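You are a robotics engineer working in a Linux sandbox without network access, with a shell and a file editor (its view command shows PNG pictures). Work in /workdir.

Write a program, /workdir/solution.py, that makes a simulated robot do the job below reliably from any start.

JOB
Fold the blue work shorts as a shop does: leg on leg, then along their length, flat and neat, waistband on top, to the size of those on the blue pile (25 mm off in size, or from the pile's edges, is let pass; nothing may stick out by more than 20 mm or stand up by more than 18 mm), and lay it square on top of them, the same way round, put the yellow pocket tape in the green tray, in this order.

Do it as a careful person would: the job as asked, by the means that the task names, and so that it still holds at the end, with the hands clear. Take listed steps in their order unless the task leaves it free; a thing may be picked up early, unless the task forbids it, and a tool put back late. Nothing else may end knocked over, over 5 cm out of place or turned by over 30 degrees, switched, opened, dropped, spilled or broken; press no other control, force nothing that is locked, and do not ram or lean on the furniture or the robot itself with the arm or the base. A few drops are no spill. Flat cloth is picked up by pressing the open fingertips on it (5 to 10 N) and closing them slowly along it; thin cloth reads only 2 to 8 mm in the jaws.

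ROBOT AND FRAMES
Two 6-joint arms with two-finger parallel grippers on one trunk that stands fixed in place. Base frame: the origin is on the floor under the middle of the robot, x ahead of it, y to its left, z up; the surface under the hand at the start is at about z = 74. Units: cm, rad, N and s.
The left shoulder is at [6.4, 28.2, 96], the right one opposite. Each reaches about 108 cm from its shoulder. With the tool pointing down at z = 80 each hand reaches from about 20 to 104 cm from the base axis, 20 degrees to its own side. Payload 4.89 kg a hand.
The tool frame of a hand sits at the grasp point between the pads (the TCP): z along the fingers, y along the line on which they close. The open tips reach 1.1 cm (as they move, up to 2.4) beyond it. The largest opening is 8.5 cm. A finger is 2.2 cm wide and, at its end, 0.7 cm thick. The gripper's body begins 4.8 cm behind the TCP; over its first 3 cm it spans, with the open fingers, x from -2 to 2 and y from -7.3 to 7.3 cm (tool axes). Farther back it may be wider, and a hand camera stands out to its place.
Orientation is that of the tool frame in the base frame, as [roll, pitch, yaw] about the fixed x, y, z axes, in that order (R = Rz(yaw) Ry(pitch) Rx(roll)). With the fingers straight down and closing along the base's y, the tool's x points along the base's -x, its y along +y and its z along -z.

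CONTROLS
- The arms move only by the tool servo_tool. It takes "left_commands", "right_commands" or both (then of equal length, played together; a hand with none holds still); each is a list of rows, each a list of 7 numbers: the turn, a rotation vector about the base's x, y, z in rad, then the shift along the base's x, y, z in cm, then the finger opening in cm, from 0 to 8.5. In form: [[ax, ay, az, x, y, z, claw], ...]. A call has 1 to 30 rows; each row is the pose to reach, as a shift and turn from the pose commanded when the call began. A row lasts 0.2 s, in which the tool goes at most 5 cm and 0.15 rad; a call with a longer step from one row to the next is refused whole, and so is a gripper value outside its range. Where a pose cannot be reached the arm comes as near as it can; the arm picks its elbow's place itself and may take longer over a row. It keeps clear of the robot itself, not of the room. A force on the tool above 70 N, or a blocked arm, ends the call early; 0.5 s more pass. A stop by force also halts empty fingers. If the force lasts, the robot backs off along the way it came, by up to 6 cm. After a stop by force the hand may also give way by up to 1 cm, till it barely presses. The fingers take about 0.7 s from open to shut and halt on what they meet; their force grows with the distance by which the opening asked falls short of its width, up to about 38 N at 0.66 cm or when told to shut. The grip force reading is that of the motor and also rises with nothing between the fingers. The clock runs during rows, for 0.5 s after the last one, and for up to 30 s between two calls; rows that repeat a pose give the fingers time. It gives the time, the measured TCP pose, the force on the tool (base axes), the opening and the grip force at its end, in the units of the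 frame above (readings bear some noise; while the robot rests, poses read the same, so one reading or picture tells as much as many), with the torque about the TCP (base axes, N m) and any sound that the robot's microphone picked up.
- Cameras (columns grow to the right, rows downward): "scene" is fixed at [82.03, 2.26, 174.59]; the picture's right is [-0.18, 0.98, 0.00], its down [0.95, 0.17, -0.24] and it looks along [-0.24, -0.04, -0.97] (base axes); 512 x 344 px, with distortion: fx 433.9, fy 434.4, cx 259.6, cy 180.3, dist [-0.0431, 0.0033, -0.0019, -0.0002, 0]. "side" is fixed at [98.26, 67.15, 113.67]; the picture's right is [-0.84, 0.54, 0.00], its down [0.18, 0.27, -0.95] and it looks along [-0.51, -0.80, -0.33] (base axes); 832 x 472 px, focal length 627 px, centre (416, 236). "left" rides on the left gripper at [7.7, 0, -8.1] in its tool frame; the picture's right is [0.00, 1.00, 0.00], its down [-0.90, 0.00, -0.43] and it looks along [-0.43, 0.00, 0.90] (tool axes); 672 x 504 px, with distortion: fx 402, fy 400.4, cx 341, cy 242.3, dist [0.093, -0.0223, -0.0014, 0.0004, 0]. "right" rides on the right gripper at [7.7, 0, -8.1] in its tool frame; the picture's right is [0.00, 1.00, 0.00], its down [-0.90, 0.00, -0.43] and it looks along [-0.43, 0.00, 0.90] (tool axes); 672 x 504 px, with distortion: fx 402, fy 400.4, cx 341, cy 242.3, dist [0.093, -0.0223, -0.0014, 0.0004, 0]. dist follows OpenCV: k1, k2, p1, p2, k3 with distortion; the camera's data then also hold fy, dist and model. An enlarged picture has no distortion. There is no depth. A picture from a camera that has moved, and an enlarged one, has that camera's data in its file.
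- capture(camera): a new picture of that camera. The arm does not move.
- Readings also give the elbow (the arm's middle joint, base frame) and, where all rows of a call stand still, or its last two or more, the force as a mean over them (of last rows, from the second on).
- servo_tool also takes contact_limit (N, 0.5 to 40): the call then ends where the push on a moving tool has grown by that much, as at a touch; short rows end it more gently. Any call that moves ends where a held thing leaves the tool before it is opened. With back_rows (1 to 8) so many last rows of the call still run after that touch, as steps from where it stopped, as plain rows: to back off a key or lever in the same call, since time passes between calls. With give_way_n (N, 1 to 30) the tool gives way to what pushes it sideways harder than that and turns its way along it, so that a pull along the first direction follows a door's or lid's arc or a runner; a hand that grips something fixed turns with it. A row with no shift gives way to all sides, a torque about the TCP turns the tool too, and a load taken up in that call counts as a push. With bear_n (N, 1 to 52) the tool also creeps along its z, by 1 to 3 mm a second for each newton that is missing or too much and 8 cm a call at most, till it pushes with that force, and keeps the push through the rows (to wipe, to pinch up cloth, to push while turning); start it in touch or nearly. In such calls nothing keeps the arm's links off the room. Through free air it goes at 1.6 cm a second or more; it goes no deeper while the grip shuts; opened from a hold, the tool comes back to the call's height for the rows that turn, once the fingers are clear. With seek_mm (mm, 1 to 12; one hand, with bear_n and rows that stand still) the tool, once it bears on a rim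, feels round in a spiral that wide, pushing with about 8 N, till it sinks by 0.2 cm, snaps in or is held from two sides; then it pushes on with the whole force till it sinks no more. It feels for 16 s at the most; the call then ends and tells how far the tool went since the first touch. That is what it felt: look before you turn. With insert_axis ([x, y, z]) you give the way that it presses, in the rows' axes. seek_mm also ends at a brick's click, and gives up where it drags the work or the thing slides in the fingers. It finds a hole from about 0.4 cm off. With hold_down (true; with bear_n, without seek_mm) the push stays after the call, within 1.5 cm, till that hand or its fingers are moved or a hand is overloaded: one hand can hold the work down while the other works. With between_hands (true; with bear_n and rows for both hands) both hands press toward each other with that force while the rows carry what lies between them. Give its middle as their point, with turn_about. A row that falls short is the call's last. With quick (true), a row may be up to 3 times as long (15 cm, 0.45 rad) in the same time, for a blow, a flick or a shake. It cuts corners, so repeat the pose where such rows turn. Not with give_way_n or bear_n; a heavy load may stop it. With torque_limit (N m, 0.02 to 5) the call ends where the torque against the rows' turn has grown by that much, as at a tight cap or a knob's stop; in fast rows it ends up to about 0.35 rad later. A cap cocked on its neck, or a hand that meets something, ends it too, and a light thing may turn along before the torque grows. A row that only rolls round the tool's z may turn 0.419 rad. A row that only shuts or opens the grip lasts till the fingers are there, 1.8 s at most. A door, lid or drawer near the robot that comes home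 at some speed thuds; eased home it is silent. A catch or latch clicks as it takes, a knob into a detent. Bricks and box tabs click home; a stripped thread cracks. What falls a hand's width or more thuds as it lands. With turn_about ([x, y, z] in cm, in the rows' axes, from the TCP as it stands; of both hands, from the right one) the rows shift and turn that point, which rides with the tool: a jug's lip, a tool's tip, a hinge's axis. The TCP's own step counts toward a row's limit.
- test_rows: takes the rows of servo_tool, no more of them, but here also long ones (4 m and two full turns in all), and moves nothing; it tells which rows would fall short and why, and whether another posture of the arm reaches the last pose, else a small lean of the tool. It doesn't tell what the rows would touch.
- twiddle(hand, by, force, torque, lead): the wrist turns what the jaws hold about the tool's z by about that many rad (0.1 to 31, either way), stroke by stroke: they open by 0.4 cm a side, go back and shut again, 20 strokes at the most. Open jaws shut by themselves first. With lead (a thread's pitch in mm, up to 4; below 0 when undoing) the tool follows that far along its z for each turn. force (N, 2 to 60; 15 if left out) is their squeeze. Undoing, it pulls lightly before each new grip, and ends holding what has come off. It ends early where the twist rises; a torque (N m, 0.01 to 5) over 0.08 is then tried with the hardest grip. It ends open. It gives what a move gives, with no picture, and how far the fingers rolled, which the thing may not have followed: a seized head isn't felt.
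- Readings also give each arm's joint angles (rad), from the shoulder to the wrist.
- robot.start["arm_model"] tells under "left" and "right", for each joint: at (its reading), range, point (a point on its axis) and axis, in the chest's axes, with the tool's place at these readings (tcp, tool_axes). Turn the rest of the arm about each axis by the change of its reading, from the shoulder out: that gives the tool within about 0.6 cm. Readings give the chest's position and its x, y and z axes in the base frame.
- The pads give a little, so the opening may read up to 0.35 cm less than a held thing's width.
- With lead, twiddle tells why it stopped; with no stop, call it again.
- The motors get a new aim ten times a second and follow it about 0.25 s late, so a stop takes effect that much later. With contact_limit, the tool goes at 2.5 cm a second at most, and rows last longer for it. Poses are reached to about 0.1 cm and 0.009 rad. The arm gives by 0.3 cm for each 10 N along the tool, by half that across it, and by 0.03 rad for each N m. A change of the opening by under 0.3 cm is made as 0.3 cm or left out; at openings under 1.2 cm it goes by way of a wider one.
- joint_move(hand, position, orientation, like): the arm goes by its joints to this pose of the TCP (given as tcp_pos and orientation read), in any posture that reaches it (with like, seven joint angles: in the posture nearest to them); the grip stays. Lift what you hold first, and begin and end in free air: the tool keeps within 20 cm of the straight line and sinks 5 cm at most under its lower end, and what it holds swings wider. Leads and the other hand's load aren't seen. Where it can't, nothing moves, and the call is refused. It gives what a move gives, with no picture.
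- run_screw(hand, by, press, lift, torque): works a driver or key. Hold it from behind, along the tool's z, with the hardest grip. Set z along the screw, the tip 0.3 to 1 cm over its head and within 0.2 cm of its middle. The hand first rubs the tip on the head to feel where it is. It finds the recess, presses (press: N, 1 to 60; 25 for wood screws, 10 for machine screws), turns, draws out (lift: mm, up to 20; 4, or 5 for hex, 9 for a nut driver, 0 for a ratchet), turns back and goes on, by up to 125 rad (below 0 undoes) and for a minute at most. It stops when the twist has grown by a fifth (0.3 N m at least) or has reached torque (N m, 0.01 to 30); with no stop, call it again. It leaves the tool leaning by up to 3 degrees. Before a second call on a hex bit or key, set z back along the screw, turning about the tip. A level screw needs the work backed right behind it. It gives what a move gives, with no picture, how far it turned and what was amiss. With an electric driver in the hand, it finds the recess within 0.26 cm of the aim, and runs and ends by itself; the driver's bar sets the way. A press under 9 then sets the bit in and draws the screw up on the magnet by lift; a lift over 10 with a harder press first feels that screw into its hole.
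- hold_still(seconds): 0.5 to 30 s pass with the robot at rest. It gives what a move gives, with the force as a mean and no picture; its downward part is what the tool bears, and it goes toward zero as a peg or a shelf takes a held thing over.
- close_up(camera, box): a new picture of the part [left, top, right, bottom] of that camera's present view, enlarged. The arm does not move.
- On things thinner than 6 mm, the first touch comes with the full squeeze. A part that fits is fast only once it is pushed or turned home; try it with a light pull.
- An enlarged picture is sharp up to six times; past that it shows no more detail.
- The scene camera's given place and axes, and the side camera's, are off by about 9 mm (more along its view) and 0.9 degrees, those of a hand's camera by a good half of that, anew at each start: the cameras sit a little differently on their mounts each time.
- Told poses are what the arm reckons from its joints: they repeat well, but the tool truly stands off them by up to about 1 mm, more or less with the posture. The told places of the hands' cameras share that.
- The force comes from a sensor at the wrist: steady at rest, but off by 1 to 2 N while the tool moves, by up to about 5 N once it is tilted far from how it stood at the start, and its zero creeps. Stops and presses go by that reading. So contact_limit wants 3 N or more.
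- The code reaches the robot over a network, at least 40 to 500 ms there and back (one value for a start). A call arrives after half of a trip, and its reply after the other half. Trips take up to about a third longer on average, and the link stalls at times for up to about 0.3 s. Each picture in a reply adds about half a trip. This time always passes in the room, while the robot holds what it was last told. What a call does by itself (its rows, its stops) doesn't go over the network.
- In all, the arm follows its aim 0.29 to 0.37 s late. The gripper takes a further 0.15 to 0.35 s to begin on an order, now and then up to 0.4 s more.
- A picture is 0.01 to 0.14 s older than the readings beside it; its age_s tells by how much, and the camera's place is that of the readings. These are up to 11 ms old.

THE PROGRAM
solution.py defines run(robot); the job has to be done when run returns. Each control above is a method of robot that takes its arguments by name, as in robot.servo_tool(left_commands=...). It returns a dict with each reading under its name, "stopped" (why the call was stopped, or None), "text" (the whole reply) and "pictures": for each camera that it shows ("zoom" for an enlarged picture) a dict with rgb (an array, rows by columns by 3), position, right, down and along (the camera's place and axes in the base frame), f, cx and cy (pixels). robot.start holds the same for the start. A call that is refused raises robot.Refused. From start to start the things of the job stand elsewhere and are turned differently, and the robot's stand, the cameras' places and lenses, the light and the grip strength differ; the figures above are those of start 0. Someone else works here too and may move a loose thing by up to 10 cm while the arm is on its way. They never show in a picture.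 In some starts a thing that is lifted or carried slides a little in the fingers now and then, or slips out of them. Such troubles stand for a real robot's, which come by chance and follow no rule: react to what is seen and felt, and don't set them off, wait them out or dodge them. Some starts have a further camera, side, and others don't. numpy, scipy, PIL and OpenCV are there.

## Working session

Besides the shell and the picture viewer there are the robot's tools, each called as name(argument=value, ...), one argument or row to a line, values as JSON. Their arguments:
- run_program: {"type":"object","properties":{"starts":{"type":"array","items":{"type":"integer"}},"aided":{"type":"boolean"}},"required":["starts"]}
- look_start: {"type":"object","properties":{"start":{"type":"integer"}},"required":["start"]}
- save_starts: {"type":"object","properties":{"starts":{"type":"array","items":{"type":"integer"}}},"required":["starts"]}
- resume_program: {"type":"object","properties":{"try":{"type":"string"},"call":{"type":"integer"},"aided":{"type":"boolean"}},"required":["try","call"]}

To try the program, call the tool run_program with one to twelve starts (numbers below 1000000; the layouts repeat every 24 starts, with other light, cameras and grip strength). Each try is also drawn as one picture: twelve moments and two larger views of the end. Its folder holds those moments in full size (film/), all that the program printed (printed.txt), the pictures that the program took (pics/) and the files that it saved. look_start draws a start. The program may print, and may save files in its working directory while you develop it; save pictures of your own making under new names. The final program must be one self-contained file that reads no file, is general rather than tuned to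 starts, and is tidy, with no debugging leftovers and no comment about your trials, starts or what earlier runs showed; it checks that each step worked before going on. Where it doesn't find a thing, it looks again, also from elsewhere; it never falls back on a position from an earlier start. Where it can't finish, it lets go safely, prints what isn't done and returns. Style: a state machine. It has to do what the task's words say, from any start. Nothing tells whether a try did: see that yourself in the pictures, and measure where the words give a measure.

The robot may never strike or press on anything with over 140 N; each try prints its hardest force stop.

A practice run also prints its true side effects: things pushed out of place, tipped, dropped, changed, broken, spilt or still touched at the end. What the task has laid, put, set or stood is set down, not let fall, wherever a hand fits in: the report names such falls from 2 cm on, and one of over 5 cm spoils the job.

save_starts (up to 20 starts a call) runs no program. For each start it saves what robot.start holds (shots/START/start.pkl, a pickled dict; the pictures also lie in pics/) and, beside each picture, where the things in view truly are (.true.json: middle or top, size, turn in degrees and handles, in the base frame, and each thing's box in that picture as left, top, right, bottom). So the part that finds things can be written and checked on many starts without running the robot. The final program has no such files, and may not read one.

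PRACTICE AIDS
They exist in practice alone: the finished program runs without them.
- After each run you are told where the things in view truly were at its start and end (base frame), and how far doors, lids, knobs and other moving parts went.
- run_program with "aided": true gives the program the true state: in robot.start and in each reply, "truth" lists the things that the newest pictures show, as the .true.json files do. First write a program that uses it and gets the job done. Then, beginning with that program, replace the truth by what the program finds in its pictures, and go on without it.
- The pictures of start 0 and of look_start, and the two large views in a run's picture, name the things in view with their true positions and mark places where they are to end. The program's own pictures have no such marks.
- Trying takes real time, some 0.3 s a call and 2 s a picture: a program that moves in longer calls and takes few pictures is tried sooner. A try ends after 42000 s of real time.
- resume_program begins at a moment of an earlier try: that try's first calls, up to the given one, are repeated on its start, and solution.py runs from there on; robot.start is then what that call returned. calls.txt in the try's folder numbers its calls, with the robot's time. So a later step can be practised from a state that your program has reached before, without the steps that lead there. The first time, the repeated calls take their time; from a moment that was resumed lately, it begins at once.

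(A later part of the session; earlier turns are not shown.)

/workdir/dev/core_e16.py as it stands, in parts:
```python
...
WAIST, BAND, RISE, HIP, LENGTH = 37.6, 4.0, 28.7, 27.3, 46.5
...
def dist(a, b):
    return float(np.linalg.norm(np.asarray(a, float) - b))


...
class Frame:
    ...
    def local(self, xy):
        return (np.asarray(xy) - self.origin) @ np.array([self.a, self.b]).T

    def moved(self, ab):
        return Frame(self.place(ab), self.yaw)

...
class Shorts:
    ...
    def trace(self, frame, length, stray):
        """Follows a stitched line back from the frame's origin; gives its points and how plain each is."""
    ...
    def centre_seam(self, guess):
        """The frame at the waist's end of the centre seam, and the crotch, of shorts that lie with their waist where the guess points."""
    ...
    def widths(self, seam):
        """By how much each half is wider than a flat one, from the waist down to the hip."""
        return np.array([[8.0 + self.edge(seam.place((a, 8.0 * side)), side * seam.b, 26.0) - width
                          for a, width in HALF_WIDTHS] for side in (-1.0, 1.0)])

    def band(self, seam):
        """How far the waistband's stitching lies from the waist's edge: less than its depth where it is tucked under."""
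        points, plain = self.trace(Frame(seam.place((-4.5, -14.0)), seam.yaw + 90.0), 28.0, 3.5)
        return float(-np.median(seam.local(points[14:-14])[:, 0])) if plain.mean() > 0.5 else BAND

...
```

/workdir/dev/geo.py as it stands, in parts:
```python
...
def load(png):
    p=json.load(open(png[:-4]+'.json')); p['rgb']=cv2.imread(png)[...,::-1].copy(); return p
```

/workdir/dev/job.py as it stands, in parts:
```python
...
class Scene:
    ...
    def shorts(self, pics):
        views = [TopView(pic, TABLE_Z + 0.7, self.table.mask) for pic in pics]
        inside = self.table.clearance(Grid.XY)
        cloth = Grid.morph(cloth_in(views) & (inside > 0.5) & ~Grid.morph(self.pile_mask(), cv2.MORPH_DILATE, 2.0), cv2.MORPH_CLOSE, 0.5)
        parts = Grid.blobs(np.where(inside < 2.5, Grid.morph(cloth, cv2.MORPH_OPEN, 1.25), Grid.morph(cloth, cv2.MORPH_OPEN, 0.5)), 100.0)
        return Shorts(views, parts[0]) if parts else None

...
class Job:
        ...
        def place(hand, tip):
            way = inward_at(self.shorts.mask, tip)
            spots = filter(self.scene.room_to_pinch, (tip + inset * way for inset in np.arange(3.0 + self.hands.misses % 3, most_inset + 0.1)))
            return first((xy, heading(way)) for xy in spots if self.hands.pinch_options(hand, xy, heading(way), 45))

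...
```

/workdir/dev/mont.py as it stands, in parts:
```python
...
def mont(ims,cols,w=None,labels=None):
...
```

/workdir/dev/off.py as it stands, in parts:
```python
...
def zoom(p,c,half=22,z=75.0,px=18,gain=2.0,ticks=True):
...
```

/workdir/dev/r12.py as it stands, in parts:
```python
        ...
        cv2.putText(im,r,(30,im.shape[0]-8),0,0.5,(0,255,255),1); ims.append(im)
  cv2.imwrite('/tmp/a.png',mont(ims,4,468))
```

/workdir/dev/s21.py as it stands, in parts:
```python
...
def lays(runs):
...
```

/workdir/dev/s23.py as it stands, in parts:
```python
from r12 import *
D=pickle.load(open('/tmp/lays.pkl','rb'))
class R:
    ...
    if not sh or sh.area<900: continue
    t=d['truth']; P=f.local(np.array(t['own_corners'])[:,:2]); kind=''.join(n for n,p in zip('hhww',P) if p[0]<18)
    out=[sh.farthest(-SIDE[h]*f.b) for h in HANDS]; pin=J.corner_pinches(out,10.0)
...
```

```bash
cd /workdir/dev; cat > s24.py <<'EOF'
from r12 import *
D=pickle.load(open('/tmp/lays.pkl','rb')); ims=[]
for d in D:
    if d['run']<'015': continue
    sc=d['scene']; sh=sc.shorts(d['pics']); f=d['frame']
    if not sh or sh.area<1300: continue
    seam,crotch=sh.centre_seam(f); W=sh.widths(seam); band=sh.band(seam); L=dist(seam.origin,crotch)
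    if not(abs(L-RISE)<2.3 and band>3.3 and W.min()>-2.6 and W.max()<4.5): continue
    pts,plain=sh.trace(seam.moved((-5.0,0.0)),L-6.0,3.0); ab=seam.local(pts); q=np.polyfit(ab[:,0],ab[:,1],2,w=plain+0.01)
    t=d['truth']; C=seam.local(t['neck'][:2]); Wc=seam.local(np.array(t['own_corners'])[2:,:2])
    print(d['run'][:4]+d['run'][9:],d['k'],'yaw %5.1f L %.1f band %.1f plain %.2f'%(seam.yaw,L,band,plain.mean()),'quad at top %.1f crotch %.1f'%(np.polyval(q,-2.3),np.polyval(q,3.2-L)),'C',C,'W',Wc.ravel(),'w',W.ravel())
    if d['run']>'017':
        c=seam.place((-15,0)); S=13; im=zoom(d['pics'][:1],c,(19,13),74.7,S,2.0,False); px=lambda p:(int((c[1]+13-p[1])*S),int((c[0]+19-p[0])*S))
        for p in seam.place([(1.7-max(band,4),0.3),(3.2-L,0.3)]): cv2.circle(im,px(p),4,(0,0,255),1)
        cv2.putText(im,'%s k%d'%(d['run'],d['k']),(3,im.shape[0]-6),0,0.5,(0,0,255),1); ims.append(im)
cv2.imwrite('/tmp/a.png',mont(ims,5,338))
EOF
python s24.py
```

```text
015_50 2 yaw -27.4 L 28.8 band 5.8 plain 0.95 quad at top 0.0 crotch 0.0 C [ 0.3 -0.7] W [ -0.1  18.2  -0.4 -18.7] w [ 0.5  0.9  2.3  0.   0.5 -0.3]
015_59 4 yaw  -7.3 L 29.3 band 5.2 plain 0.82 quad at top -0.1 crotch -0.3 C [ 0.3 -1.1] W [  0.9  17.3   1.2 -17.2] w [-1.4  0.5  1.1 -1.2  0.2  1.6]
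015_61 2 yaw -10.3 L 28.8 band 5.8 plain 0.96 quad at top -0.0 crotch -0.0 C [ 0.3 -0.5] W [ -0.2  18.5   0.  -18.8] w [ 0.2  0.9  2.  -0.1 -0.4  3.6]
015_61 5 yaw  -1.1 L 28.9 band 5.5 plain 0.96 quad at top 0.1 crotch 0.2 C [ 0.1 -0.8] W [  1.3  16.8   1.3 -16.3] w [-2.3 -0.7  0.4 -2.1 -0.6  0.5]
015_61 7 yaw  -1.5 L 29.1 band 5.3 plain 0.92 quad at top 0.1 crotch 0.0 C [ 0.1 -0.3] W [  0.8  17.1   1.7 -15.6] w [-2.4 -0.8  0.5 -1.5  0.1  1.7]
016_27 2 yaw -12.4 L 28.0 band 5.5 plain 0.93 quad at top 0.4 crotch 0.0 C [0.2 0.4] W [ -0.6  19.   -0.1 -18.2] w [-0.3  0.6  0.8  0.2  0.5  1.6]
016_27 3 yaw -12.5 L 27.8 band 5.5 plain 0.96 quad at top -0.1 crotch -0.1 C [ 0.2 -0.4] W [  0.3  18.4  -0.5 -18.9] w [ 0.3  0.7  0.9 -0.1  0.6  1.4]
016_27 4 yaw  -9.8 L 27.0 band 5.0 plain 1.00 quad at top -0.1 crotch -0.4 C [0.3 0.6] W [  0.2  19.1  -0.8 -18.3] w [-0.3 -1.5  0.9  0.5  0.8  0.7]
016_27 5 yaw -11.6 L 27.7 band 5.3 plain 0.98 quad at top -0.0 crotch -0.2 C [0.3 0.6] W [ -0.3  19.3  -0.2 -18.2] w [-0.4  0.2  1.   0.7  0.4  1.1]
016_33 3 yaw  21.9 L 28.1 band 4.5 plain 1.00 quad at top 0.2 crotch 0.3 C [ 0.4 -1. ] W [  0.7  17.1   0.2 -19.2] w [ 0.7  1.1  2.7 -1.3  0.6  1.7]
016_40 2 yaw   3.6 L 29.1 band 6.5 plain 0.94 quad at top 0.0 crotch 0.0 C [ 0.4 -0.7] W [  0.   17.8  -0.5 -18.7] w [ 0.5  1.3  2.4 -0.7  0.5  1.3]
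016_45 2 yaw -12.0 L 26.7 band 4.3 plain 1.00 quad at top -0.1 crotch -0.1 C [0.2 0.8] W [  0.1  17.9   1.7 -17.1] w [-0.6  1.3  2.  -1.   2.   3.3]
016_72 6 yaw  -6.5 L 26.7 band 5.8 plain 0.95 quad at top -0.1 crotch -0.1 C [ 0.3 -0.6] W [ -0.1  18.4  -1.  -19.2] w [ 0.3  0.3  0.6  0.  -0.2  0.6]
017_101 3 yaw   3.5 L 28.7 band 5.6 plain 0.96 quad at top 0.3 crotch 0.3 C [0.5 0.3] W [  0.6  18.7  -1.3 -18.5] w [-0.4 -0.5 -0.2 -0.2  1.2  2.1]
017_107 2 yaw  -9.9 L 28.5 band 6.0 plain 0.93 quad at top 0.0 crotch 0.0 C [0.3 0.5] W [ -0.6  18.9  -0.6 -18.6] w [-0.3  0.   0.8  0.3  0.4  4.1]
017_107 3 yaw   1.7 L 29.4 band 4.1 plain 0.69 quad at top 1.1 crotch 0.8 C [-0.1 -1.4] W [ -0.4 -18.5   0.4  15.7] w [-0.3 -0.5  0.6 -2.6 -1.3  1. ]
017_107 4 yaw   4.6 L 29.2 band 4.2 plain 0.69 quad at top 0.4 crotch 0.2 C [-0.3 -1.3] W [ -0.3 -18.7   0.8  15.9] w [-0.2 -0.1  1.  -2.4 -0.7  1.3]
017_109 5 yaw  -5.7 L 28.2 band 3.7 plain 1.00 quad at top -0.1 crotch -0.1 C [ 0.3 -0.2] W [ -0.3 -18.9   0.1  18.7] w [0.2 0.6 1.4 0.3 0.4 1.1]
017_109 6 yaw  -4.8 L 28.5 band 4.0 plain 1.00 quad at top 0.1 crotch 0.1 C [ 0.2 -0.1] W [ -0.4 -19.2  -0.4  18.8] w [0.6 0.7 1.2 0.1 0.1 0.4]
017_96 3 yaw  -1.3 L 27.8 band 4.0 plain 1.00 quad at top 0.1 crotch 0.1 C [0.3 1.3] W [ -0.2  19.5  -0.1 -17.6] w [-1.  -0.7 -0.3  0.3  0.2  1.2]
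017_96 4 yaw  -3.1 L 28.6 band 4.8 plain 0.97 quad at top -0.1 crotch -0.3 C [0.3 0.1] W [  0.6  18.   -0.3 -18. ] w [-0.6 -0.1  0.6 -1.1  0.1  1.6]
017_99 2 yaw   2.4 L 29.2 band 5.5 plain 0.96 quad at top -0.1 crotch -0.1 C [ 0.4 -0.7] W [  0.5  17.6   0.3 -18.3] w [-0.2  1.1  2.  -1.   0.7  1.9]
018_102 2 yaw -11.3 L 28.7 band 5.6 plain 0.96 quad at top -0.1 crotch -0.1 C [ 0.3 -0.6] W [ -0.   18.5  -0.3 -18.9] w [ 0.1  1.   2.  -0.3 -0.7  0.9]
018_110 1 yaw -21.4 L 28.9 band 5.5 plain 0.93 quad at top 0.6 crotch -0.1 C [ 0.2 -0.1] W [ -0.5  18.1   0.8 -16.9] w [-1.5  0.9  0.1 -0.9  2.   1.1]
018_125 3 yaw   2.0 L 28.4 band 4.5 plain 0.92 quad at top 0.0 crotch 0.0 C [ 0.5 -1.2] W [  1.2  17.4   0.3 -18.7] w [-0.7  0.6  1.9 -1.   0.5  1.5]
018_98 2 yaw  -6.4 L 28.8 band 5.5 plain 0.96 quad at top -0.0 crotch 0.0 C [ 0.7 -0.3] W [  0.2  17.8  -0.2 -18.3] w [-0.5  0.2  1.8 -0.7  0.5  1.6]
```

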